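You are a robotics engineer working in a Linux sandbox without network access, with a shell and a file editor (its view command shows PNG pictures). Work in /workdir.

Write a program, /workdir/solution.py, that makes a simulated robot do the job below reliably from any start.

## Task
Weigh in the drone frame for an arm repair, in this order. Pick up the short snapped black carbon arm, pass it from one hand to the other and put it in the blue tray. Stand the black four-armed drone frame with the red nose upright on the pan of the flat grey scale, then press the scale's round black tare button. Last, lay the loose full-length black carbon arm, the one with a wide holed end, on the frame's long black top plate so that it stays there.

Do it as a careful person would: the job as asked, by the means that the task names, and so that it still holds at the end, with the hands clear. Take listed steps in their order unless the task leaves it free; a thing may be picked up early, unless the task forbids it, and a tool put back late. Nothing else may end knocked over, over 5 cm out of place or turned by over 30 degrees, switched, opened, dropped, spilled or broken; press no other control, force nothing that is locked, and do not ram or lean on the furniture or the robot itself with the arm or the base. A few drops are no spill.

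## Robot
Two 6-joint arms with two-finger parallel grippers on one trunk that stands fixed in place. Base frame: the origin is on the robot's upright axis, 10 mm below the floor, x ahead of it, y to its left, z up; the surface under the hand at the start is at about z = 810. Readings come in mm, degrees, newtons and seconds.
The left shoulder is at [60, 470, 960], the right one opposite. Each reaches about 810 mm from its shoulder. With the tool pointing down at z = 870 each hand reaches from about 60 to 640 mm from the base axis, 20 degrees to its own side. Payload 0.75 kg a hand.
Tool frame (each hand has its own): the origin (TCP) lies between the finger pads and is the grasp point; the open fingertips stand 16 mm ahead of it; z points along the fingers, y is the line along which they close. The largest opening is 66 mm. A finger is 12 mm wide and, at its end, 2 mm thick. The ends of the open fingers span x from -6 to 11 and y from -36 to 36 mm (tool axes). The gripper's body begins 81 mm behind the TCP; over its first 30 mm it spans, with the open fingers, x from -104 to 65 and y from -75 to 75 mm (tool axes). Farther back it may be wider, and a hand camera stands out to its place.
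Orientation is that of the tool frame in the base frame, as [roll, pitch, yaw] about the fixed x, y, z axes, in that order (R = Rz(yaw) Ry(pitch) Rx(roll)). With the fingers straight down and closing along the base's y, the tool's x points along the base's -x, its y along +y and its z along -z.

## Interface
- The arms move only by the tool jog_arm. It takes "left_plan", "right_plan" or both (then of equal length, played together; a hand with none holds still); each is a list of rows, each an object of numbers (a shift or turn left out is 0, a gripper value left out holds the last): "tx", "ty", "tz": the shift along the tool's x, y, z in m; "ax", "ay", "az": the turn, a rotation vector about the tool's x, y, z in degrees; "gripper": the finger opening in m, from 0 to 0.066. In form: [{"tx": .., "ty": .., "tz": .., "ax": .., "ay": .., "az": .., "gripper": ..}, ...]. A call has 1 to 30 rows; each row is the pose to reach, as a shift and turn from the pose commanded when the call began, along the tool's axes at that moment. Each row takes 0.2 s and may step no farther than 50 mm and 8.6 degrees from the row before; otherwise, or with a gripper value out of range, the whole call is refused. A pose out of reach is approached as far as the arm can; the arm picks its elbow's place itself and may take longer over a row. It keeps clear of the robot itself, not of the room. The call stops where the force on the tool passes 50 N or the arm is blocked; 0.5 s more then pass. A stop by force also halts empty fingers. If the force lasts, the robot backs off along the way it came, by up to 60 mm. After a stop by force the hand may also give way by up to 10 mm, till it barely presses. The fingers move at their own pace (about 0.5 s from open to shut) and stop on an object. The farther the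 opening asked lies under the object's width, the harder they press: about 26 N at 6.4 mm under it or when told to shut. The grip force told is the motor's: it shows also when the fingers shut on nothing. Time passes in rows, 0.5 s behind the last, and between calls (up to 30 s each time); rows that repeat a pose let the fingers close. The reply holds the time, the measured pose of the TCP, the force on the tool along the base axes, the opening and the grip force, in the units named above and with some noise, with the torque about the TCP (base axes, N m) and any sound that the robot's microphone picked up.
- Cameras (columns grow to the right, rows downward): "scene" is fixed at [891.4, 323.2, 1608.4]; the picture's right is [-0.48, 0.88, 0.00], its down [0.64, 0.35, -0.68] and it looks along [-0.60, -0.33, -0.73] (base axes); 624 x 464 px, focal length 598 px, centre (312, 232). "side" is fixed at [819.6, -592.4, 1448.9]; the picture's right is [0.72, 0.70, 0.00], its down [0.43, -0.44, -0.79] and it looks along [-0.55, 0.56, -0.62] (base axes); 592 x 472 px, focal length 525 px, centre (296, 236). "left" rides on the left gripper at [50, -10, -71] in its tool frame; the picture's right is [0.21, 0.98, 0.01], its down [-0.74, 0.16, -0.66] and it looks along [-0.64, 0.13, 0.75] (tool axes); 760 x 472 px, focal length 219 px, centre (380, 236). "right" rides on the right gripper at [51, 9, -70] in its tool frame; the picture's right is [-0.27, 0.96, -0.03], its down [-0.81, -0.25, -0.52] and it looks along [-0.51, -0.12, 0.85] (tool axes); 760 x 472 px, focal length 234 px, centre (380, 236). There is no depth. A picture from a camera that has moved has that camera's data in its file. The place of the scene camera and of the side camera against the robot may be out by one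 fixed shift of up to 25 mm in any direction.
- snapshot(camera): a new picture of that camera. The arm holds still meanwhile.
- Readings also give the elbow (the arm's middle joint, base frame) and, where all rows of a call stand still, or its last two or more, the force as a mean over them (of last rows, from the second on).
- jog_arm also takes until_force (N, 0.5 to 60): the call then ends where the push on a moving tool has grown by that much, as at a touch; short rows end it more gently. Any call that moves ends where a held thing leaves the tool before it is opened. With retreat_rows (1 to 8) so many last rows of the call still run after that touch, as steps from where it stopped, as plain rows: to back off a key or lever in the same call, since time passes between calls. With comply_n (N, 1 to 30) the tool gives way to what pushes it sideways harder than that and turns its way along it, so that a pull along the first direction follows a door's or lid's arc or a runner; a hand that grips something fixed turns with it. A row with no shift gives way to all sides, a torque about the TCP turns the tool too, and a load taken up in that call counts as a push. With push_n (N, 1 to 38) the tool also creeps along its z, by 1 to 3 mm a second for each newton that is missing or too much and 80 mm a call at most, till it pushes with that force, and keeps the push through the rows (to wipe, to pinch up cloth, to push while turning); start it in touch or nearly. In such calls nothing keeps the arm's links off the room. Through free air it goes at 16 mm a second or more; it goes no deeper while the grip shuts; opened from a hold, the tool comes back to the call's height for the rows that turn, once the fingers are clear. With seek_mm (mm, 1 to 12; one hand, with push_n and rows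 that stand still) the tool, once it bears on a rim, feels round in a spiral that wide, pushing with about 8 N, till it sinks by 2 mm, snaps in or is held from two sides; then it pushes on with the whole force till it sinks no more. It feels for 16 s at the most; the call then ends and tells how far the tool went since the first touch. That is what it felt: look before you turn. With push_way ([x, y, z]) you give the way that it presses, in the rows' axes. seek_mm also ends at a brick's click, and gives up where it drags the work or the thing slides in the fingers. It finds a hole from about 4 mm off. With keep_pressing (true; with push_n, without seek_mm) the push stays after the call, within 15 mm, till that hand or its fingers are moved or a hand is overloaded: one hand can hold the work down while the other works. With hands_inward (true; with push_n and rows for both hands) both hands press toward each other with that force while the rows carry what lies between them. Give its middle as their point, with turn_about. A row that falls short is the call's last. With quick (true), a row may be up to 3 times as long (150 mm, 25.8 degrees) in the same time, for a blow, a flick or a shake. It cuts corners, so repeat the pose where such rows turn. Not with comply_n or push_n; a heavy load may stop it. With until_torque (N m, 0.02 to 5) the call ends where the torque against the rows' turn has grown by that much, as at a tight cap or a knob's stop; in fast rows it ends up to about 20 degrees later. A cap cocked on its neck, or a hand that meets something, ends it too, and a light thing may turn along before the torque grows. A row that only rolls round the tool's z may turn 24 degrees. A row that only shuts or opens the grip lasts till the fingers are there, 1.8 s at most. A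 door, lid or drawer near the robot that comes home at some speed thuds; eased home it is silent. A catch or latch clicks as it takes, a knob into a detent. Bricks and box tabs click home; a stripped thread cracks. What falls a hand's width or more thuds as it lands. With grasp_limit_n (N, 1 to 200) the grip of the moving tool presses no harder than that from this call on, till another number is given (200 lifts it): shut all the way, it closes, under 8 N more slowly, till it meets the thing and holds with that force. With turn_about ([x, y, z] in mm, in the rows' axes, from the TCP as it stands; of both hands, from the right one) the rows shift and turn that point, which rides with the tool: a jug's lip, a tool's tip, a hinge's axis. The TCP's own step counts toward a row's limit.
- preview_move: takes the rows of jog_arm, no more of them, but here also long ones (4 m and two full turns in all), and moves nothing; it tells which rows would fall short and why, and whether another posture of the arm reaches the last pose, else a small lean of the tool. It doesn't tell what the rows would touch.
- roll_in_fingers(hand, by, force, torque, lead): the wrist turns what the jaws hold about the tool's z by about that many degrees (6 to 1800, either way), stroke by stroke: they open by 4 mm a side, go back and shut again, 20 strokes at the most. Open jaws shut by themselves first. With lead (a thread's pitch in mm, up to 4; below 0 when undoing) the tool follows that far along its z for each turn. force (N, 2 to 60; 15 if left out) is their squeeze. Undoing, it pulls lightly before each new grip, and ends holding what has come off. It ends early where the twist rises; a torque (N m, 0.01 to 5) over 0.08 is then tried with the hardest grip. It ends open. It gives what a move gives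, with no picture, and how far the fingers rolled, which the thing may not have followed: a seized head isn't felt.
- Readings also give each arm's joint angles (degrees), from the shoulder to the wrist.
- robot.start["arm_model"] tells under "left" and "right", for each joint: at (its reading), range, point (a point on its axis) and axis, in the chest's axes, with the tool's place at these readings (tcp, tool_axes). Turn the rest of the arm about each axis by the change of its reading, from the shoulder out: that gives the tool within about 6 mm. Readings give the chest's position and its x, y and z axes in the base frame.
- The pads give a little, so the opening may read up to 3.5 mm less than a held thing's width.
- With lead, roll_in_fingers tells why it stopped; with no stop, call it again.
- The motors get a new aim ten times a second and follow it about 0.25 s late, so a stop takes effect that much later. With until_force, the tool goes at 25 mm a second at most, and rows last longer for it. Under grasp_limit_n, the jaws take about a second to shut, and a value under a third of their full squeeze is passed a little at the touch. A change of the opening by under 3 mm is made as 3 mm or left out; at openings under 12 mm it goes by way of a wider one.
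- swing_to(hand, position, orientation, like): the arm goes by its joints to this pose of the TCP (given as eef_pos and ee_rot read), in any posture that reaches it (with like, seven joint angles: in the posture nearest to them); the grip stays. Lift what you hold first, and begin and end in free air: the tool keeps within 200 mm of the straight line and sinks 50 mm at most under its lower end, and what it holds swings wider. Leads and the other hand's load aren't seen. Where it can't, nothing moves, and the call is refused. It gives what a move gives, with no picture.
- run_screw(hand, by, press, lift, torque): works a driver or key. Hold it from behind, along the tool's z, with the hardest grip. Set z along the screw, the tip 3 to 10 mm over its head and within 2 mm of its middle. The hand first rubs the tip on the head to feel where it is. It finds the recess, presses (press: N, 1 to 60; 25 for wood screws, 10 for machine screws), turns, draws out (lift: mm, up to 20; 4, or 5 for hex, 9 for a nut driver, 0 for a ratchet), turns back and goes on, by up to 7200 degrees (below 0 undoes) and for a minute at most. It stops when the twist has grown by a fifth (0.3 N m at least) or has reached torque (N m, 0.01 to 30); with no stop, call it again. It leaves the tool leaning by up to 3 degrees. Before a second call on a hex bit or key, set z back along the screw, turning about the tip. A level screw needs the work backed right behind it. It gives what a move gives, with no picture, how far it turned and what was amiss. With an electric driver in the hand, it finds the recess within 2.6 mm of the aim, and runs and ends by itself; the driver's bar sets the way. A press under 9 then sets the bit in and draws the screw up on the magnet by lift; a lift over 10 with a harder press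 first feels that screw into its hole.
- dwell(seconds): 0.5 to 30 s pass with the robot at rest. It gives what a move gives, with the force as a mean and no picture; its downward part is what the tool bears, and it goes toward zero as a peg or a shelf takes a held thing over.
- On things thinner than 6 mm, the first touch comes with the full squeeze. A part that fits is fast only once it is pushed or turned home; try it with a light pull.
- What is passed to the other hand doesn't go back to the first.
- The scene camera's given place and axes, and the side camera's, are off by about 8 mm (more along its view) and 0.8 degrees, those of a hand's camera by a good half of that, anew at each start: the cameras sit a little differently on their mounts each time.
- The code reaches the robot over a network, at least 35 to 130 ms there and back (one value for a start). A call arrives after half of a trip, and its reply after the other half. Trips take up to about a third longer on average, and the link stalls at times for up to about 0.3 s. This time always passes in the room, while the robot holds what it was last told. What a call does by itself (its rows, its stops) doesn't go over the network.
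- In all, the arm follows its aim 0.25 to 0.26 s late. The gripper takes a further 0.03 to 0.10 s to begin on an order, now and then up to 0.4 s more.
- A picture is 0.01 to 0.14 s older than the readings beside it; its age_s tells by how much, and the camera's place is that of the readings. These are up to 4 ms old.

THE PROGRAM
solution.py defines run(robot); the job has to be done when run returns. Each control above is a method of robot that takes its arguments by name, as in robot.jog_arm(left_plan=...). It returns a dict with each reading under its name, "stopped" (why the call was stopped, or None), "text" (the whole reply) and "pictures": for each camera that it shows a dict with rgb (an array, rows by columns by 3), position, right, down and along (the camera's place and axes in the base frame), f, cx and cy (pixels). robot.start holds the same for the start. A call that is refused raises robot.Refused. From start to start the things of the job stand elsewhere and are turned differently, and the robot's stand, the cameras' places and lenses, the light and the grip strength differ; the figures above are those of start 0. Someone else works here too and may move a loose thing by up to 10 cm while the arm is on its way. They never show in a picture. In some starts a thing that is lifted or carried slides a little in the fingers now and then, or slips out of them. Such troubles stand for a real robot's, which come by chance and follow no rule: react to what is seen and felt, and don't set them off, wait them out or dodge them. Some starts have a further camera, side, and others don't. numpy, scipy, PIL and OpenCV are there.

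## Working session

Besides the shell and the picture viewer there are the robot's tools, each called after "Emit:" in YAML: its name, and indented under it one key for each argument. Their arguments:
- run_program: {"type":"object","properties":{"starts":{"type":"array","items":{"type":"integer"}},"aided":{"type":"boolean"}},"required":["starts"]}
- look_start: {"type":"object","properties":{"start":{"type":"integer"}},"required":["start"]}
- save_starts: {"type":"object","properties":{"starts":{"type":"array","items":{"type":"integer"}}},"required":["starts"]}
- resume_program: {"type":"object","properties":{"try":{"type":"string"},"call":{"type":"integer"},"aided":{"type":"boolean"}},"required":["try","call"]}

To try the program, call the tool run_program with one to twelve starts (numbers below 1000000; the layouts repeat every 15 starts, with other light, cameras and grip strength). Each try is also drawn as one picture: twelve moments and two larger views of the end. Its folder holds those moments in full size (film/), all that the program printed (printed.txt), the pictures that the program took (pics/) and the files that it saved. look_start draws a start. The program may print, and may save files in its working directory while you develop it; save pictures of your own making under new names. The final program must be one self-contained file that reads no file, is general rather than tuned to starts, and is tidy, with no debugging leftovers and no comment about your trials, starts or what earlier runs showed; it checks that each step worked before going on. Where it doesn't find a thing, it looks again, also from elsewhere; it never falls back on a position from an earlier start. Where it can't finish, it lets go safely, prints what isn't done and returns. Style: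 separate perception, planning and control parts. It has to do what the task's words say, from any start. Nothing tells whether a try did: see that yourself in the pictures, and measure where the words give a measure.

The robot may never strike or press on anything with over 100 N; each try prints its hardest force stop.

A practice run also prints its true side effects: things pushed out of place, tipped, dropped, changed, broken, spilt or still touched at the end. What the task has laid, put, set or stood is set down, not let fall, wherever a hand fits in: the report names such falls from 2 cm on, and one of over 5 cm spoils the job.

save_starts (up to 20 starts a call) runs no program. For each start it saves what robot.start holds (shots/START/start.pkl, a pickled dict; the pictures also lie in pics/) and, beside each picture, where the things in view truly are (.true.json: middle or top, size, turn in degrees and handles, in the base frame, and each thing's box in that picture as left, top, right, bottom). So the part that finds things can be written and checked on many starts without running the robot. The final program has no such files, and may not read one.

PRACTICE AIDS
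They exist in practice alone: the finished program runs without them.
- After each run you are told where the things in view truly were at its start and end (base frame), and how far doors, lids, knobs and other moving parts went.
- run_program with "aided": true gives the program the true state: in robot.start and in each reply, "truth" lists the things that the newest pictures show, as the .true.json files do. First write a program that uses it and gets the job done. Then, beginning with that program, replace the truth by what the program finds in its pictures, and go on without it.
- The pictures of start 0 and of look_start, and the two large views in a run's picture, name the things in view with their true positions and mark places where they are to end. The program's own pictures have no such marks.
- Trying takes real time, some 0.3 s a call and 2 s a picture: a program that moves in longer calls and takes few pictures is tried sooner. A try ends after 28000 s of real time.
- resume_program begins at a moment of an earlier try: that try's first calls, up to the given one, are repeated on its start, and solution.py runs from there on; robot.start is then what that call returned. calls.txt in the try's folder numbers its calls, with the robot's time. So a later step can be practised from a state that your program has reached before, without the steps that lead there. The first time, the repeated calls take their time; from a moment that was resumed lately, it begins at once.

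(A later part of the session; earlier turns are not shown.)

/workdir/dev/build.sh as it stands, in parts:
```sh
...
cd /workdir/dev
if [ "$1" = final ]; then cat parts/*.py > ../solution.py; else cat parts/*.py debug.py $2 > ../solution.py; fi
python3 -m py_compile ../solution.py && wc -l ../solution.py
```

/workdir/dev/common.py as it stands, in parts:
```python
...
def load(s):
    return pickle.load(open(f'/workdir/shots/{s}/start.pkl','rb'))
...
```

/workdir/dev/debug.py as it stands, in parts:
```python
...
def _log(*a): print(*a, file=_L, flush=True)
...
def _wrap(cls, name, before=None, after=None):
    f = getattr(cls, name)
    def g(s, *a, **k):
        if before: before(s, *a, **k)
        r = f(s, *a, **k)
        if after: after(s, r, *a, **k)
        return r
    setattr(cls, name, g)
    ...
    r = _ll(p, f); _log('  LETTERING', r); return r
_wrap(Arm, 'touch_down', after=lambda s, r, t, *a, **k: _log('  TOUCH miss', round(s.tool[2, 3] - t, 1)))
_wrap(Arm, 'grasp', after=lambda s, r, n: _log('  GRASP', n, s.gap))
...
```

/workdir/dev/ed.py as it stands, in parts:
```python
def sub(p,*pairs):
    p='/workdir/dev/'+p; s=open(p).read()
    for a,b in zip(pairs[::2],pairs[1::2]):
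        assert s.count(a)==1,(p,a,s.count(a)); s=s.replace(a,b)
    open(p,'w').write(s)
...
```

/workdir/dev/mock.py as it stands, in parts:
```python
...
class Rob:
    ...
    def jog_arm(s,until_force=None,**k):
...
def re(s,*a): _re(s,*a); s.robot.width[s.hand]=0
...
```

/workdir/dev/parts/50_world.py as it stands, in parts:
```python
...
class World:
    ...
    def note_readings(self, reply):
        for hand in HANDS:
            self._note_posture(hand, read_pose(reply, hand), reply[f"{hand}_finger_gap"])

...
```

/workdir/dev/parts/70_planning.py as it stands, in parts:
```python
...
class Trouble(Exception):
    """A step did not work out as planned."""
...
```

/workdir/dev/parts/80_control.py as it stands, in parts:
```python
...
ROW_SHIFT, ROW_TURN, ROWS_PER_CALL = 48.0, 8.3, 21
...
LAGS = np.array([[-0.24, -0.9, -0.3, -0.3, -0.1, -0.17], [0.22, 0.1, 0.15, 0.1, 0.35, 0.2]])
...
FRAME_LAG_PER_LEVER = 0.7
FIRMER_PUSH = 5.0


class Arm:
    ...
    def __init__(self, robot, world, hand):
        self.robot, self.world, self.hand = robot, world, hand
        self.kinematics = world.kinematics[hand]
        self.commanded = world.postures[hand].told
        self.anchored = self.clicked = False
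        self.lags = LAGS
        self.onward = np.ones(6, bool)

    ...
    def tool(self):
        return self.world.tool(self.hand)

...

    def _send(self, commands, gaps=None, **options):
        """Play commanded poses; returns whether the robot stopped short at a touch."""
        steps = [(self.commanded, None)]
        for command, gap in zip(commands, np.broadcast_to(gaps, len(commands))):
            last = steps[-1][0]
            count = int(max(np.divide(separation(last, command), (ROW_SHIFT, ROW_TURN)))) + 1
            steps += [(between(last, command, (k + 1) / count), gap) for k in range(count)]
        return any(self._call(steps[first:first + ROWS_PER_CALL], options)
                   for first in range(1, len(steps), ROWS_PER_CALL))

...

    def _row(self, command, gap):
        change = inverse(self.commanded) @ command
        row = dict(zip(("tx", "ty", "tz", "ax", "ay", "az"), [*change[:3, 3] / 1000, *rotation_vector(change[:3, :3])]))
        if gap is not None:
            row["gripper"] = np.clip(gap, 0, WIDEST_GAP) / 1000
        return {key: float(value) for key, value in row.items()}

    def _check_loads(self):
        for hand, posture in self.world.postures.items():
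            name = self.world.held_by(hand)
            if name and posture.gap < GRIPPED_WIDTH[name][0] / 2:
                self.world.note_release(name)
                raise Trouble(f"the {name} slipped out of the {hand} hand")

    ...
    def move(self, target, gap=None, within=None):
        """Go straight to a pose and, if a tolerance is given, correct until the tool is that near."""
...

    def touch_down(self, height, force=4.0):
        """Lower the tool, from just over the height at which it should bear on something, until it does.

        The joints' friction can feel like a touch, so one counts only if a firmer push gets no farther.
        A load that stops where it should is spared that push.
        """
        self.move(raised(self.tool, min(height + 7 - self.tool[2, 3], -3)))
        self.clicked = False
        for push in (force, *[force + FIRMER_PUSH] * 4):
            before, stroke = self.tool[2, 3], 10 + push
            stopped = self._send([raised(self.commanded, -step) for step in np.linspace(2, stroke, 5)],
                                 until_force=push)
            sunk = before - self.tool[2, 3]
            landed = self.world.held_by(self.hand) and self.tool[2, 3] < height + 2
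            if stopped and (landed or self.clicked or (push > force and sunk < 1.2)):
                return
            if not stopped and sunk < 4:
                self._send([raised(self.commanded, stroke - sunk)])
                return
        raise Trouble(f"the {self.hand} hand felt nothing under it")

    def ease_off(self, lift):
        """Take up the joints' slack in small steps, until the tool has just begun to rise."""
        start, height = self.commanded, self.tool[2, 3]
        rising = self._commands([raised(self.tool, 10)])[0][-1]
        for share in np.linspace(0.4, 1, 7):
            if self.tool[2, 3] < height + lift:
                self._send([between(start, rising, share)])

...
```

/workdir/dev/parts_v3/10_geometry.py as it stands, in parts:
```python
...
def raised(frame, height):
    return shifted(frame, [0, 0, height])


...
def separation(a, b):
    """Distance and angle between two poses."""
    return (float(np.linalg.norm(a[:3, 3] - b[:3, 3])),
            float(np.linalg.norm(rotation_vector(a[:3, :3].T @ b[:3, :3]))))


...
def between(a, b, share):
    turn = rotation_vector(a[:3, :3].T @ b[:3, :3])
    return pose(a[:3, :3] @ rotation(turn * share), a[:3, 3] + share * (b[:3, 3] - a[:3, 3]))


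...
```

Emit:
run_program:
  starts: [2,3035,3036,3040]
  aided: true

```text
start 2: the program ran to its end; ended at 204 s after 117 calls; force stops 0; side effects: none; picture: runs/023_start2/film.png
truly, at the start (base frame, mm): snapped carbon arm middle [486.0, -221.0, 805.0], turned -71.0 degrees; parts tray top [298.0, 339.0, 805.0], turned -62.0 degrees; drone frame middle [645.0, 50.0, 820.0], turned -81.0 degrees; bench scale pan top [416.0, 54.0, 820.0], turned -82.0 degrees; bench scale tare button middle [321.0, -15.0, 821.0], slid to -0.0 (shut 0.0, open 2.0); spare carbon arm middle [445.0, -93.0, 805.0], turned 156.0 degrees; carbon top plate middle [633.0, 48.0, 834.0], turned -81.0 degrees; bench scale middle [398.0, 51.0, 811.0], turned -82.0 degrees; parts tray middle [298.0, 339.0, 813.0], turned -62.0 degrees; drone battery socket middle [578.0, 35.0, 831.0], turned -81.0 degrees; rear left drone arm middle [601.0, 100.0, 809.0], turned 137.0 degrees; crosswise carbon strip end middle [515.0, 368.0, 803.0], turned to 0.0 degrees (shut -100.0, open 100.0); throttle stick middle [716.0, -736.0, 861.0], turned to -25.0 degrees (shut -25.0, open 25.0); radio controller middle [727.0, -781.0, 834.0], turned -92.0 degrees; left stick gimbal middle [727.0, -736.0, 842.0], turned to 0.0 degrees (shut -22.0, open 22.0); controller power button middle [723.0, -781.0, 845.0], slid to -0.0 (shut 0.0, open 2.0)
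truly, at the end (base frame, mm): snapped carbon arm middle [295.0, 346.0, 809.0], turned 113.0 degrees; parts tray top [298.0, 339.0, 805.0], turned -62.0 degrees; drone frame middle [415.0, 59.0, 838.0], turned -83.0 degrees; bench scale pan top [416.0, 54.0, 820.0], turned -82.0 degrees; bench scale tare button middle [321.0, -15.0, 821.0], slid to -0.0 (shut 0.0, open 2.0); spare carbon arm middle [401.0, 58.0, 855.0], turned -82.0 degrees; carbon top plate middle [403.0, 57.0, 852.0], turned -83.0 degrees; parts tray middle [298.0, 339.0, 813.0], turned -62.0 degrees; crosswise carbon strip end middle [515.0, 368.0, 803.0], turned to 0.0 degrees (shut -100.0, open 100.0); crosswise carbon strip middle [539.0, 439.0, 803.0], turned -108.0 degrees; rear left drone arm middle [372.0, 111.0, 827.0], turned 135.0 degrees; front left drone arm middle [460.0, 122.0, 827.0], turned 59.0 degrees; drone battery socket middle [347.0, 46.0, 849.0], turned -83.0 degrees; plate screw middle [356.0, 37.0, 851.0], turned -83.0 degrees; woven carbon strip end middle [616.0, 364.0, 803.0], turned to -0.0 degrees (shut -100.0, open 100.0); middle plate with press nuts middle [424.0, 60.0, 831.0], turned -83.0 degrees
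truly, parts that move: bench scale tare button slides from 0 (shut) to 2 (open) mm: -0 at the start, -0 to 2 on the way, -0 at the end; crosswise carbon strip end turns from -100 (shut) to 100 (open) degrees: 0 at the start, 0 to 0 on the way, 0 at the end; throttle stick turns from -25 (shut) to 25 (open) degrees: -25 at the start, -25 to -25 on the way, -25 at the end; left stick gimbal turns from -22 (shut) to 22 (open) degrees: 0 at the start, 0 to 0 on the way, 0 at the end; controller power button slides from 0 (shut) to 2 (open) mm: -0 at the start, -0 to -0 on the way, -0 at the end; woven carbon strip end turns from -100 (shut) to 100 (open) degrees: -0 at the start, -0 to -0 on the way, -0 at the end; flight camera turns from 5 (shut) to 50 (open) degrees: 35 at the start, 35 to 35 on the way, 35 at the end
The job is done.

start 3035: the program ran to its end; ended at 212 s after 123 calls; force stops 0; side effects: none; picture: runs/023_start3035/film.png
truly, at the start (base frame, mm): snapped carbon arm middle [508.0, -183.0, 803.0], turned 125.0 degrees; parts tray top [391.0, 303.0, 803.0], turned 0.0 degrees; drone frame middle [646.0, 134.0, 818.0], turned -80.0 degrees; bench scale pan top [423.0, 134.0, 819.0], turned -83.0 degrees; bench scale tare button middle [326.0, 68.0, 820.0], slid to -0.0 (shut 0.0, open 2.0); spare carbon arm middle [303.0, -38.0, 803.0], turned 116.0 degrees; carbon top plate middle [634.0, 132.0, 832.0], turned -80.0 degrees; bench scale middle [405.0, 132.0, 810.0], turned -83.0 degrees; parts tray middle [391.0, 303.0, 812.0], turned 0.0 degrees; drone battery socket middle [579.0, 118.0, 830.0], turned -80.0 degrees; battery checker middle [647.0, -136.0, 814.0], turned -86.0 degrees; rear left drone arm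 middle [601.0, 184.0, 807.0], turned 138.0 degrees; rear right drone arm middle [621.0, 72.0, 807.0], turned -118.0 degrees; middle plate with press nuts middle [655.0, 136.0, 812.0], turned -80.0 degrees; main plug of the large battery middle [679.0, -281.0, 805.0], turned 74.0 degrees; crosswise carbon strip end middle [532.0, 442.0, 801.0], turned to 0.0 degrees (shut -100.0, open 100.0)
truly, at the end (base frame, mm): snapped carbon arm middle [394.0, 305.0, 807.0], turned 2.0 degrees; parts tray top [390.0, 305.0, 803.0], turned 0.0 degrees; drone frame middle [420.0, 141.0, 836.0], turned -84.0 degrees; bench scale pan top [423.0, 134.0, 819.0], turned -83.0 degrees; bench scale tare button middle [326.0, 67.0, 820.0], slid to -0.0 (shut 0.0, open 2.0); spare carbon arm middle [406.0, 133.0, 854.0], turned 96.0 degrees; carbon top plate middle [408.0, 139.0, 851.0], turned -84.0 degrees; parts tray middle [390.0, 305.0, 812.0], turned 0.0 degrees; rear left drone arm middle [378.0, 193.0, 825.0], turned 134.0 degrees; drone battery socket middle [353.0, 129.0, 848.0], turned -84.0 degrees; front left drone arm middle [467.0, 203.0, 825.0], turned 58.0 degrees; plate screw middle [361.0, 120.0, 849.0], turned -84.0 degrees; plate screw middle [456.0, 158.0, 849.0], turned -84.0 degrees; plate screw middle [470.0, 160.0, 854.0], turned -84.0 degrees; middle plate with press nuts middle [429.0, 142.0, 830.0], turned -84.0 degrees; carbon nose plate middle [475.0, 147.0, 857.0], turned -84.0 degrees
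truly, parts that move: bench scale tare button slides from 0 (shut) to 2 (open) mm: -0 at the start, -0 to 2 on the way, -0 at the end; crosswise carbon strip end turns from -100 (shut) to 100 (open) degrees: 0 at the start, 0 to 0 on the way, 0 at the end; woven carbon strip end turns from -100 (shut) to 100 (open) degrees: -0 at the start, -0 to -0 on the way, -0 at the end; lengthwise carbon strip end turns from -100 (shut) to 100 (open) degrees: -0 at the start, -0 to -0 on the way, -0 at the end; flight camera turns from 5 (shut) to 50 (open) degrees: 35 at the start, 35 to 35 on the way, 35 at the end
Trouble: the right hand shut to 0 mm and so missed the snapped arm.
The job is done.

start 3036: the program ran to its end; ended at 201 s after 116 calls; force stops 0; side effects: none; picture: runs/023_start3036/film.png
truly, at the start (base frame, mm): snapped carbon arm middle [444.0, -293.0, 811.0], turned 156.0 degrees; parts tray top [458.0, 184.0, 812.0], turned -160.0 degrees; drone frame middle [658.0, -100.0, 826.0], turned -83.0 degrees; bench scale pan top [430.0, -86.0, 827.0], turned -90.0 degrees; bench scale tare button middle [326.0, -140.0, 828.0], slid to -0.0 (shut 0.0, open 2.0); spare carbon arm middle [365.0, -237.0, 811.0], turned 164.0 degrees; carbon top plate middle [645.0, -101.0, 840.0], turned -83.0 degrees; bench scale middle [412.0, -86.0, 818.0], turned -90.0 degrees; parts tray middle [458.0, 184.0, 820.0], turned -160.0 degrees; drone battery socket middle [590.0, -112.0, 837.0], turned -83.0 degrees; rear right drone arm middle [629.0, -160.0, 815.0], turned -121.0 degrees; crosswise carbon strip end middle [574.0, 220.0, 809.0], turned to -0.1 degrees (shut -100.0, open 100.0); rear left drone arm middle [615.0, -47.0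, 815.0], turned 135.0 degrees; battery checker middle [639.0, -391.0, 822.0], turned -53.0 degrees
truly, at the end (base frame, mm): snapped carbon arm middle [460.0, 184.0, 816.0], turned 20.0 degrees; parts tray top [459.0, 184.0, 812.0], turned -160.0 degrees; drone frame middle [432.0, -83.0, 844.0], turned -90.0 degrees; bench scale pan top [430.0, -86.0, 827.0], turned -90.0 degrees; bench scale tare button middle [326.0, -140.0, 828.0], slid to -0.0 (shut 0.0, open 2.0); spare carbon arm middle [417.0, -81.0, 862.0], turned -90.0 degrees; carbon top plate middle [420.0, -83.0, 858.0], turned -90.0 degrees; rear right drone arm middle [396.0, -140.0, 833.0], turned -128.0 degrees; parts tray middle [459.0, 184.0, 820.0], turned -160.0 degrees; drone battery socket middle [364.0, -87.0, 855.0], turned -90.0 degrees; front right drone arm middle [485.0, -140.0, 833.0], turned -52.0 degrees; crosswise carbon strip middle [585.0, 294.0, 809.0], turned -98.0 degrees; bench scale middle [412.0, -86.0, 818.0], turned -90.0 degrees; middle plate with press nuts middle [441.0, -83.0, 838.0], turned -90.0 degrees; plate screw middle [496.0, -96.0, 868.0], turned -90.0 degrees; crosswise carbon strip end middle [574.0, 220.0, 809.0], turned to -0.1 degrees (shut -100.0, open 100.0)
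truly, parts that move: bench scale tare button slides from 0 (shut) to 2 (open) mm: -0 at the start, -0 to 2 on the way, -0 at the end; crosswise carbon strip end turns from -100 (shut) to 100 (open) degrees: -0.1 at the start, -0.1 to -0.1 on the way, -0.1 at the end; woven carbon strip end turns from -100 (shut) to 100 (open) degrees: -0 at the start, -0 to -0 on the way, -0 at the end; flight camera turns from 5 (shut) to 50 (open) degrees: 35 at the start, 35 to 35 on the way, 35 at the end
The job is done.

start 3040: the program ran to its end; ended at 167 s after 109 calls; force stops 0; side effects: none; picture: runs/023_start3040/film.png
truly, at the start (base frame, mm): snapped carbon arm middle [334.0, -119.0, 807.0], turned -72.0 degrees; parts tray top [373.0, 441.0, 807.0], turned 139.0 degrees; drone frame middle [637.0, 96.0, 821.0], turned -81.0 degrees; bench scale pan top [414.0, 105.0, 822.0], turned -68.0 degrees; bench scale tare button middle [338.0, 15.0, 823.0], slid to -0.0 (shut 0.0, open 2.0); spare carbon arm middle [487.0, -180.0, 807.0], turned 29.0 degrees; carbon top plate middle [625.0, 94.0, 836.0], turned -81.0 degrees; bench scale middle [397.0, 98.0, 813.0], turned -68.0 degrees; parts tray middle [373.0, 441.0, 816.0], turned 139.0 degrees; crosswise carbon strip end middle [494.0, 426.0, 805.0], turned to -0.0 degrees (shut -100.0, open 100.0); drone battery socket middle [570.0, 82.0, 833.0], turned -81.0 degrees; rear left drone arm middle [593.0, 147.0, 810.0], turned 137.0 degrees; battery checker middle [630.0, -189.0, 817.0], turned -119.0 degrees; rear right drone arm middle [610.0, 34.0, 810.0], turned -119.0 degrees; crosswise carbon strip middle [548.0, 477.0, 805.0], turned -136.0 degrees; woven carbon strip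 end middle [621.0, 426.0, 805.0], turned to -0.0 degrees (shut -100.0, open 100.0)
truly, at the end (base frame, mm): snapped carbon arm middle [369.0, 441.0, 811.0], turned -41.0 degrees; parts tray top [371.0, 441.0, 807.0], turned 140.0 degrees; drone frame middle [414.0, 112.0, 839.0], turned -68.0 degrees; bench scale pan top [414.0, 105.0, 822.0], turned -68.0 degrees; bench scale tare button middle [338.0, 14.0, 823.0], slid to -0.0 (shut 0.0, open 2.0); spare carbon arm middle [406.0, 103.0, 857.0], turned 83.0 degrees; carbon top plate middle [403.0, 107.0, 854.0], turned -68.0 degrees; parts tray middle [371.0, 441.0, 816.0], turned 140.0 degrees; crosswise carbon strip end middle [494.0, 426.0, 805.0], turned to -0.0 degrees (shut -100.0, open 100.0); rear left drone arm middle [360.0, 151.0, 828.0], turned 150.0 degrees; front left drone arm middle [442.0, 184.0, 828.0], turned 74.0 degrees; carbon nose plate middle [465.0, 132.0, 860.0], turned -68.0 degrees; middle plate with press nuts middle [423.0, 115.0, 833.0], turned -68.0 degrees; drone battery socket middle [352.0, 82.0, 851.0], turned -68.0 degrees; red camera guards middle [470.0, 134.0, 841.0], turned -68.0 degrees; flight camera middle [476.0, 137.0, 845.0], turned to 35.0 degrees (shut 5.0, open 50.0)
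truly, parts that move: bench scale tare button slides from 0 (shut) to 2 (open) mm: -0 at the start, -0 to 2 on the way, -0 at the end; crosswise carbon strip end turns from -100 (shut) to 100 (open) degrees: -0 at the start, -0 to -0 on the way, -0 at the end; woven carbon strip end turns from -100 (shut) to 100 (open) degrees: -0 at the start, -0 to -0 on the way, -0 at the end; lengthwise carbon strip end turns from -100 (shut) to 100 (open) degrees: -0 at the start, -0 to -0 on the way, -0 at the end; flight camera turns from 5 (shut) to 50 (open) degrees: 35 at the start, 35 to 35 on the way, 35 at the end
The job is done.
```

```bash
cd /workdir/dev; awk '/HAND_OVER/{exit} {print}' ../runs/023_start3035/log.txt | cut -c1-190; ./an 023 200; grep END ../runs/023_start3035/log.txt | cut -c1-170
```

```text
SURVEY
    #0 PIC scene: dr* 0.99/1.0/0 tr* 0.97/1.0/0 sc* 0.76/0.9/0 sn* 0.97/1.0/2 dr 0.99/1.0/0 tr 0.97/1.0/0 sc 0.76/0.9/0 sn 0.97/1.0/1
    #0 PIC right: fi 0.73/2 sn 0.98/1.0/1
    #0 PIC left: fi 0.75/1 dr 0.98/0.9/1 tr 0.98/0.8/7 sc 0.69/0.9/3
PUT_SNAPPED_ARM_IN_TRAY
PICK snapped arm
APPROACH snapped arm
  plan snapped arm right cost 0.8 (488.2,-155.8,16.8 y-54 t30,-0)
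    #1 t8 anchor [ 0.1  0.  -1.2]
    #2 t11 l n12  [ 307.7  366.9 1005.1] F [11. -5.  5.] gap 66.0 66.0 
        miss [-0.3  1.4  0.7] 0.2deg q [ 23. -16. 118.  -1.  78.   2.] 
    #3 t12 anchor [ 0.3 -0.1 -1.3]
    #4 t16 r n21  [ 444.2 -118.5  940.9] F [23. 28.  3.] gap 66.0 66.0 
    #5 t18 r n7  [ 459.5 -121.2  928.8] F [20. 27.  0.] gap 66.0 66.0 
        miss [-1.2  0.2 -1.4] 0.3deg q [ 52.  45.  52. -30.  93. -71.] 
    #6 PIC right: fi 0.73/0 sn 0.97/1.0/3
      snapped arm seen (507.8,-177.3,-0.0 y126 t-0,-0)  true [ 508. -183.  801.  806.] 125.0 0
    #7 t21 r n7  [ 486.3 -138.5  865.4] F [3. 5. 5.] gap 66.0 66.0 
        miss [1.1 0.3 4.2] 0.6deg q [ 49.  48.  58. -32.  83. -67.] 
    #8 PIC right: fi 0.74/0 sn 0.96/1.0/2
      snapped arm seen (507.1,-176.8,-0.0 y126 t-0,-0)  true [ 508. -183.  801.  806.] 125.0 0
    #9 t22 r n4  [ 495.5 -154.3  841.2] F [3. 6. 4.] gap 34.0 66.0 
        miss [0.2 0.2 2.7] 0.4deg q [ 47.  48.  62. -33.  78. -67.] 
    #10 t24 r n3  [ 495.5 -155.3  838. ] F [-9. -9.  2.] gap 34.0 66.0 
        miss [ 0.2 -0.8 -0.5] 0.3deg q [ 47.  49.  62. -33.  78. -67.] 
    #11 t25 r n3  [ 495.4 -155.   831.2] F [-4. -3.  5.] gap 34.0 66.0 
        miss [-0.1  0.3 -1.3] 0.4deg q [ 47.  49.  62. -33.  77. -67.] 
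    #12 t26 r n5 {'until_force': 4.0} [ 494.9 -155.3  826.5] F [ 2.  2. -2.] gap 34.0 66.0 TOUCHED
    #13 t27 r n5 {'until_force': 9.0} [ 494.8 -155.5  826.5] F [-5. -7.  0.] gap 34.0 66.0 TOUCHED
  TOUCH miss 1.0
    #14 t29 r n7  [ 495.  -155.4  826.9] F [ -8. -10.  -1.] gap 0.0 66.0 
    #15 t32 r n7  [ 495.  -155.4  826.9] F [ -8. -11.  -1.] gap 33.8 66.0 
TROUBLE the right hand shut to 0 mm and so missed the snapped arm
    #16 t34 r n7  [ 476.7 -129.9  884.7] F [-1. -2. -8.] gap 33.8 66.0 
        miss [-1.4  1.4  5.7] 0.3deg q [ 50.  47.  56. -32.  86. -68.] 
PUT_SNAPPED_ARM_IN_TRAY
PICK snapped arm
APPROACH snapped arm
  plan snapped arm right cost 4.1 (490.1,-153.2,16.8 y-54 t30,-0)
    #17 t35 r n5  [ 476.7 -129.9  920.6] F [ 0. -2. -9.] gap 33.8 66.0 
        miss [-0.   0.1  1.9] 0.2deg q [ 50.  45.  53. -32.  91. -71.] 
    #18 t36 anchor [-0.4 -0.2 -2.9]
    #19 t37 r n3  [ 462.3 -110.8  922.3] F [-15. -21.  -3.] gap 65.8 66.0 
        miss [-1.2 -0.8  1.5] 0.3deg q [ 53.  47.  49. -32.  93. -69.] 
    #20 PIC right: sn 0.96/1.0/15
      snapped arm seen (508.6,-179.3,-0.0 y126 t-0,-0)  true [ 506. -184.  801.  806.] 128.0 0
    #21 t39 r n7  [ 482.5 -140.3  867.1] F [2. 5. 6.] gap 65.8 66.0 
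        miss [ 0.7 -1.   0.7] 0.3deg q [ 49.  47.  60. -32.  82. -68.] 
    #22 PIC right: sn 0.94/1.0/11
      snapped arm seen (506.8,-179.5,-0.0 y126 t-0,-0)  true [ 506. -184.  801.  806.] 128.0 0
    #23 t41 r n5  [ 493.2 -156.8  838.7] F [2. 4. 7.] gap 33.8 66.0 
        miss [-0.1  0.4  1.8] 0.3deg q [ 47.  47.  65. -33.  76. -67.] 
    #24 t42 r n3  [ 493.1 -157.3  831.5] F [2. 5. 6.] gap 33.8 66.0 
        miss [-0.  -0.5  0.6] 0.1deg q [ 47.  48.  65. -33.  75. -67.] 
    #25 t44 r n5 {'until_force': 4.0} [ 493.5 -156.6  821.8] F [2. 3. 2.] gap 33.4 66.0 TOUCHED
    #26 t45 r n5 {'until_force': 9.0} [ 493.5 -156.6  821.8] F [-8. -8.  1.] gap 33.6 66.0 TOUCHED
  TOUCH miss -2.1
    #27 t48 r n7  [ 493.2 -156.8  822. ] F [-3. -1.  1.] gap 10.8 66.0 
  GRASP snapped arm 10.8
    #28 t50 r n5  [ 495.  -155.   862.2] F [-1. -3. -9.] gap 10.8 66.0 
        miss [1.5 1.9 8.1] 0.8deg q [ 47.  46.  63. -33.  78. -68.] 
    #29 PIC right: sn 0.99/0.6/0
      snapped arm seen (508.1,-177.0,38.9 y126 t1,-1) [-0.5 -0.  -0.2  0.4 -0.6  0.3] true [ 508. -182.  841.  847.] 126.0 1
== 023_start2: -0.7 -0.0 0.0 1.4 2.1 -1.0  L 28.5  clicks 1 carries 4 plans 4
FIND snapped arm
 tray NOT SEEN (303.7,337.7,0.0 y-63 t0,0) true [298. 339. 802. 824.] -62.0 0
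 drone frame NOT SEEN (649.5,43.0,-0.1 y9 t0,-0) true [645. 50. 802. 837.] 9.0 0
 spare arm NOT SEEN (406.7,54.3,86.8 y-83 t-0,0) [-0.1 -0.4 0.4 0.4 2.5 -0.2] true [402. 61. 888. 899.] -82.0 2

== 023_start3035: 1.0 -2.1 0.4 -0.0 0.6 0.9 -1.2  L 28.5  clicks 1 carries 4 plans 5
TROUBLE the right hand shut to 0 mm and so missed the snapped arm
 spare arm NOT SEEN (408.3,140.8,80.5 y97 t-1,0) [-0.1 0.4 2. 0.4 3. 0.8] true [410. 134. 880. 893.] 96.0 4

== 023_start3036: -2.0 0.3 -4.2 -0.2 0.8 -1.6  L 28.0  clicks 1 carries 4 plans 4
 spare arm NOT SEEN (423.9,-75.2,86.6 y-90 t-1,1) [-0.4 -0.2 1.7 -0. 1.7 -0.2] true [421. -78. 894. 904.] -91.0 2
#113 right tr* 0.91/1.0/39,12;
== 023_start3040: -2.1 -0.3 -0.3 0.8 -0.6 -1.6  L 28.5  clicks 1 carries 4 plans 4
 spare arm NOT SEEN (396.9,105.1,88.3 y82 t1,-0) [-0.5 0.2 3.4 0.9 2.8 -0.3] true [401. 103. 890. 903.] 83.0 3
#109 scene dr* 0.96/0.9/31,0;
END bench 806.3 arms [-0.7 -0.4 -0.7  3.6  0.3 -3.6  1.1 -0.1  5.2  0.9] [-0.4  0.2 -0.3  1.  -0.2 -2.6 -5.5  5.   6.6 -0.1] sizes [0.6 0. ] [-1.  -1.1] [-0.5  0.4] [ 0. 
```

```bash
cd /workdir/dev; cat tt; python3 - <<'E'
import pickle,glob,numpy as np
np.set_printoptions(precision=1,suppress=True)
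s,R=pickle.load(open('../runs/023_start3035/replies.pkl','rb'))
for k in (11,12,24,25):
    print(k+1,R[k][1]['clock']-R[k-1][1]['clock'],R[k][1]['stopped'],R[k][1]['right_joint angles'])
E
./tt '02[23]_*'
```

```text
#!/bin/bash
cd /workdir/runs; for d in $@; do echo "== $d"; grep -E "until_force|TOUCH miss" $d/log.txt | sed -E "s/ +#([0-9]+) t[0-9]+ ([rl]) n5 \{'until_force': ([0-9.]+)\} \[ *[-0-9.]+ +[-0-9.]+ +([0-9.]+) *\] F \[ *[-0-9.]+ +[-0-9.]+ +([-0-9.]+) *\] gap [-0-9.]+ [-0-9.]+ ?(T?).*/\4\6/; s/ *TOUCH miss /=> /" | tr '\n' ' ' | sed 's/=> \([-0-9.]*\) /=>\1 | /g'; echo; done
12 1.3000000000000007 stopped in row 4 (right hand): the force on the tool changed by as much as was asked; the commanded pose now lies on the row's line, as far along as the tool got [47.2, 49.9, 0.0, 62.2, -32.9, 76.9, -66.3]
13 1.1000000000000014 stopped in row 2 (right hand): the force on the tool changed by as much as was asked; the commanded pose now lies on the row's line, as far along as the tool got [47.2, 49.9, 0.0, 62.2, -32.9, 76.9, -66.3]
25 1.7000000000000028 stopped in row 5 (right hand): the force on the tool changed by as much as was asked; the commanded pose now lies on the row's line, as far along as the tool got [47.4, 49.0, 0.0, 65.0, -33.7, 74.2, -65.6]
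26 1.1999999999999957 stopped in row 3 (right hand): the force on the tool changed by as much as was asked; the commanded pose now lies on the row's line, as far along as the tool got [47.4, 49.0, 0.0, 65.0, -33.7, 74.2, -65.6]
== 022_start3015
827.T 827.T =>-0.0 | 829.2T =>-0.3 | 864.6T =>-0.1 | 842.1T =>-0.6 | 827.2T 827.2T =>-0.0 | 871.2T =>-0.9 | 
== 022_start3019
809.2T 808.8T =>1.7 | 811.5T =>-1.7 | 849.3T 849.4T =>3.2 | 827.T =>-0.0 | 814.T 814.T =>2.0 | 862.3T =>-1.4 | 
== 022_start3034
809.9T 807.6T 807.7T =>2.0 | 811.3 811.1T =>-1.9 | 848.T =>0.1 | 827.2T =>-0.1 | 814.3T 814.4T =>1.7 | 862.9T =>-1.2 | 
== 023_start2
820.7T 820.8T =>-0.7 | 823.1T =>-0.0 | 856.6T =>0.0 | 838.1T =>1.4 | 821.2T 821.3T =>2.1 | 872.T =>-1.0 | 
== 023_start3035
826.5T 826.5T =>1.0 | 821.8T 821.8T =>-2.1 | 819.7T =>0.4 | 854.6T =>-0.0 | 834.T =>0.6 | 816.6T 816.6T =>0.9 | 868.5T =>-1.2 | 
== 023_start3036
823.2T 823.3T =>-2.0 | 825.4T =>0.3 | 857.8 854.8T =>-4.2 | 842.5T =>-0.2 | 824.6T 824.6T =>0.8 | 875.5T =>-1.6 | 
== 023_start3040
824.T 824.T =>-2.1 | 821.3T =>-0.3 | 865.2T =>-0.3 | 838.7T =>0.8 | 823.6T 823.5T =>-0.6 | 878.8 877.3T =>-1.6 | 
```

```bash
cd /workdir; cat > solution.py <<'E'
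import numpy as np
from scipy.spatial.transform import Rotation
np.set_printoptions(precision=1,suppress=True)
def run(robot):
    r=robot.start
    R=Rotation.from_euler('xyz',r['right_ee_rot'],degrees=True).as_matrix()
    for k in range(1,9):
        d=R.T@[0,0,-0.002]
        r=robot.jog_arm(right_plan=[dict(tx=d[0],ty=d[1],tz=d[2])]*3)
        print(2*k,np.array(r['right_eef_pos']),np.array(r['right_mean force']))
E
```

```text
(no output)
```

Emit:
resume_program:
  try: "023_start3035"
  call: 12

```text
start 3035: the program ran to its end; ended at 36 s after 8 calls; force stops 0; side effects: none; picture: runs/024_start3035/film.png
truly, at the start (base frame, mm): snapped carbon arm middle [508.0, -183.0, 803.0], turned 125.0 degrees; parts tray top [391.0, 303.0, 803.0], turned 0.0 degrees; drone frame middle [646.0, 134.0, 818.0], turned -80.0 degrees; bench scale pan top [423.0, 134.0, 819.0], turned -83.0 degrees; bench scale tare button middle [326.0, 68.0, 820.0], slid to -0.0 (shut 0.0, open 2.0); spare carbon arm middle [303.0, -38.0, 803.0], turned 116.0 degrees; carbon top plate middle [634.0, 132.0, 832.0], turned -80.0 degrees; bench scale middle [405.0, 132.0, 810.0], turned -83.0 degrees; parts tray middle [391.0, 303.0, 812.0], turned 0.0 degrees; drone battery socket middle [579.0, 118.0, 830.0], turned -80.0 degrees; battery checker middle [647.0, -136.0, 814.0], turned -86.0 degrees; rear left drone arm middle [601.0, 184.0, 807.0], turned 138.0 degrees; rear right drone arm middle [621.0, 72.0, 807.0], turned -118.0 degrees; middle plate with press nuts middle [655.0, 136.0, 812.0], turned -80.0 degrees; main plug of the large battery middle [679.0, -281.0, 805.0], turned 74.0 degrees; crosswise carbon strip end middle [532.0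, 442.0, 801.0], turned to 0.0 degrees (shut -100.0, open 100.0)
truly, at the end (base frame, mm): snapped carbon arm middle [508.0, -183.0, 803.0], turned 125.0 degrees; parts tray top [391.0, 303.0, 803.0], turned 0.0 degrees; drone frame middle [646.0, 134.0, 818.0], turned -80.0 degrees; bench scale pan top [423.0, 134.0, 819.0], turned -83.0 degrees; bench scale tare button middle [326.0, 68.0, 820.0], slid to -0.0 (shut 0.0, open 2.0); spare carbon arm middle [303.0, -38.0, 803.0], turned 116.0 degrees; carbon top plate middle [634.0, 132.0, 832.0], turned -80.0 degrees; battery checker middle [647.0, -136.0, 814.0], turned -86.0 degrees; parts tray middle [391.0, 303.0, 812.0], turned 0.0 degrees; main plug of the small battery middle [740.0, -143.0, 805.0], turned 82.0 degrees; rear right drone arm middle [621.0, 72.0, 807.0], turned -118.0 degrees; small flight battery middle [781.0, -124.0, 817.0], turned -81.0 degrees; drone battery socket middle [579.0, 118.0, 830.0], turned -80.0 degrees; bench scale middle [405.0, 132.0, 810.0], turned -83.0 degrees; crosswise carbon strip end middle [532.0, 442.0, 801.0], turned to 0.0 degrees (shut -100.0, open 100.0); front right drone arm middle [708.0, 87.0, 807.0], turned -42.0 degrees
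truly, parts that move: bench scale tare button slides from 0 (shut) to 2 (open) mm: -0 at the start, -0 to -0 on the way, -0 at the end; crosswise carbon strip end turns from -100 (shut) to 100 (open) degrees: 0 at the start, 0 to 0 on the way, 0 at the end; woven carbon strip end turns from -100 (shut) to 100 (open) degrees: -0 at the start, -0 to -0 on the way, -0 at the end
2 [ 495.  -155.5  826.5] [-7.  -8.3 -0.8]
4 [ 495.  -155.5  826.5] [-3.3 -4.   1.3]
6 [ 495.  -155.5  826.5] [-2.4 -1.9  2. ]
8 [ 495.6 -154.4  826.4] [0.4 0.8 3.2]
10 [ 495.7 -154.4  826.4] [-5.4 -5.4  3.6]
12 [ 496.2 -153.6  825.9] [-2.7 -2.   4.6]
14 [ 496.5 -153.6  823.7] [-3.2 -3.   4.7]
16 [ 496.5 -153.5  821.9] [-2.9 -3.   5. ]
```

Emit:
resume_program:
  try: "023_start3035"
  call: 25

```text
start 3035: the program ran to its end; ended at 54 s after 8 calls; force stops 0; side effects: the hand isn't clear of broken arm; picture: runs/025_start3035/film.png
truly, at the start (base frame, mm): snapped carbon arm middle [508.0, -183.0, 803.0], turned 125.0 degrees; parts tray top [391.0, 303.0, 803.0], turned 0.0 degrees; drone frame middle [646.0, 134.0, 818.0], turned -80.0 degrees; bench scale pan top [423.0, 134.0, 819.0], turned -83.0 degrees; bench scale tare button middle [326.0, 68.0, 820.0], slid to -0.0 (shut 0.0, open 2.0); spare carbon arm middle [303.0, -38.0, 803.0], turned 116.0 degrees; carbon top plate middle [634.0, 132.0, 832.0], turned -80.0 degrees; bench scale middle [405.0, 132.0, 810.0], turned -83.0 degrees; parts tray middle [391.0, 303.0, 812.0], turned 0.0 degrees; drone battery socket middle [579.0, 118.0, 830.0], turned -80.0 degrees; battery checker middle [647.0, -136.0, 814.0], turned -86.0 degrees; rear left drone arm middle [601.0, 184.0, 807.0], turned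 138.0 degrees; rear right drone arm middle [621.0, 72.0, 807.0], turned -118.0 degrees; middle plate with press nuts middle [655.0, 136.0, 812.0], turned -80.0 degrees; main plug of the large battery middle [679.0, -281.0, 805.0], turned 74.0 degrees; crosswise carbon strip end middle [532.0, 442.0, 801.0], turned to 0.0 degrees (shut -100.0, open 100.0)
truly, at the end (base frame, mm): snapped carbon arm middle [506.0, -184.0, 803.0], turned 128.0 degrees; parts tray top [391.0, 303.0, 803.0], turned 0.0 degrees; drone frame middle [646.0, 134.0, 818.0], turned -80.0 degrees; bench scale pan top [423.0, 134.0, 819.0], turned -83.0 degrees; bench scale tare button middle [326.0, 68.0, 820.0], slid to -0.0 (shut 0.0, open 2.0); spare carbon arm middle [303.0, -38.0, 803.0], turned 116.0 degrees; carbon top plate middle [634.0, 132.0, 832.0], turned -80.0 degrees; battery checker middle [647.0, -136.0, 814.0], turned -86.0 degrees; parts tray middle [391.0, 303.0, 812.0], turned 0.0 degrees; main plug of the small battery middle [740.0, -143.0, 805.0], turned 82.0 degrees; rear right drone arm middle [621.0, 72.0, 807.0], turned -118.0 degrees; small flight battery middle [781.0, -124.0, 817.0], turned -81.0 degrees; drone battery socket middle [579.0, 118.0, 830.0], turned -80.0 degrees; bench scale middle [405.0, 132.0, 810.0], turned -83.0 degrees; crosswise carbon strip end middle [532.0, 442.0, 801.0], turned to 0.0 degrees (shut -100.0, open 100.0); front right drone arm middle [708.0, 87.0, 807.0], turned -42.0 degrees
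truly, parts that move: bench scale tare button slides from 0 (shut) to 2 (open) mm: -0 at the start, -0 to -0 on the way, -0 at the end; crosswise carbon strip end turns from -100 (shut) to 100 (open) degrees: 0 at the start, 0 to 0 on the way, 0 at the end
2 [ 493.7 -156.8  821.7] [-7.3 -6.6  3.3]
4 [ 493.7 -156.8  821.7] [2.  4.1 3.8]
6 [ 493.7 -156.7  821.7] [2.9 5.8 5.7]
8 [ 493.8 -156.6  821.7] [2.  5.1 7. ]
10 [ 494.3 -156.1  821.6] [2.  4.9 8.9]
12 [ 494.4 -156.   821.6] [ 3.5  8.  11.1]
14 [ 494.4 -156.   821.6] [-6.6 -3.5 12.4]
16 [ 494.5 -155.9  821.6] [-8.9 -6.4 13.2]
```

```bash
cd /workdir/dev; rm -rf parts_v4; cp -r parts parts_v4; cat > e.py <<'E'
from ed import sub
import re
p='parts/80_control.py'
s=open(p).read()
a=s.index('    def _send(self'); b=s.index('    def _row(self')
s=s[:a]+'''    def _send(self, commands, gaps=None):
        """Play commanded poses, in as many rows and calls as they need."""
        steps = [(self.commanded, None)]
        for command, gap in zip(commands, np.broadcast_to(gaps, len(commands))):
            last = steps[-1][0]
            count = int(max(np.divide(separation(last, command), (ROW_SHIFT, ROW_TURN)))) + 1
            steps += [(between(last, command, (k + 1) / count), gap) for k in range(count)]
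        for first in range(1, len(steps), ROWS_PER_CALL):
            self._call(steps[first:first + ROWS_PER_CALL])

    def _call(self, steps):
        try:
            reply = self.robot.jog_arm(**{f"{self.hand}_plan": [self._row(*step) for step in steps]})
        except self.robot.Refused as refusal:
            raise Trouble(f"a move was refused: {refusal}") from None
        self.world.note_readings(reply)
        self.upward_force = reply[f"{self.hand}_wrist_force"][2]
        self.clicked |= "click" in reply["text"]
        hindrance = "a pose was out of reach" if "out of reach" in reply["text"] else reply["stopped"]
        self.commanded = self.world.postures[self.hand].told if hindrance else steps[-1][0]
        self.anchored &= not hindrance
        self._check_loads()
        if hindrance:
            raise Trouble(f"the {self.hand} arm was hindered: {hindrance}")

'''+s[b:]
a=s.index('    def touch_down(self'); b=s.index('    def ease_off(self')
s=s[:a]+'''    def touch_down(self, height, force=0.0):
        """Lower the tool, from just over the height at which it should bear on something, until it does.

        The joints' friction feels like a touch, so the sign of one is that the tool stops following its command.
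        """
        self.move(raised(self.tool, min(height + 5 - self.tool[2, 3], -3)))
        self.clicked, free_force = False, self.upward_force
        for stroke in range(TOUCH_STROKES):
            before, command = self.tool[2, 3], self.commanded
            self._send([raised(command, -share * TOUCH_STROKE) for share in (0.5, 1, 1)])
            stalled = stroke > 0 and before - self.tool[2, 3] < 0.2 * TOUCH_STROKE
            if self.upward_force - free_force > force + (0 if stalled else JOINT_FRICTION):
                self._send([command])
                return
        raise Trouble(f"the {self.hand} hand felt nothing under it")

'''+s[b:]
s=s.replace('FIRMER_PUSH = 5.0\n','JOINT_FRICTION = 12.0  # newtons at the tool\nTOUCH_STROKE, TOUCH_STROKES = 4.0, 16\n')
s=s.replace('''        self.lags = LAGS
        self.onward''','''        self.upward_force = 0.0
        self.lags = LAGS
        self.onward''')
open(p,'w').write(s)
sub('debug.py',"_wrap(Arm, 'touch_down', after=","_wrap(Arm, 'touch_down', before=lambda s, *a, **k: _log('  DOWN'), after=")
E
python3 e.py; grep -n "until_force\|wrist_force" mock.py | cut -c1-220; cat > tt <<'E'
#!/usr/bin/env python3
import sys,glob,re
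for d in sorted(glob.glob('/workdir/runs/'+sys.argv[1])):
    print('==',d.split('/')[-1]); on=False; out=''
    for l in open(d+'/log.txt'):
        if l.startswith('  DOWN'): on=True; out='  '; z0=None
        m=re.match(r' +#\d+ t\d+ \w n\d+ +\[ *\S+ +\S+ +(\S+?) *\] F \[ *\S+ +\S+ +(\S+?)\.? *\]',l)
        if on and m:
            z=float(m[1]); out+=f'{z if z0 is None else z0-z:.1f}({m[2]}) '; z0=z
        if 'TOUCH miss' in l: on=False; print(out,'=>',l.split()[-1])
E
./build.sh
```

```text
27:    def jog_arm(s,until_force=None,**k):
36:            if until_force and T[2,3]<s.floor: s.c[h]=raised(T,s.floor-T[2,3]); return s.rep('as was asked')
1903 ../solution.py
```

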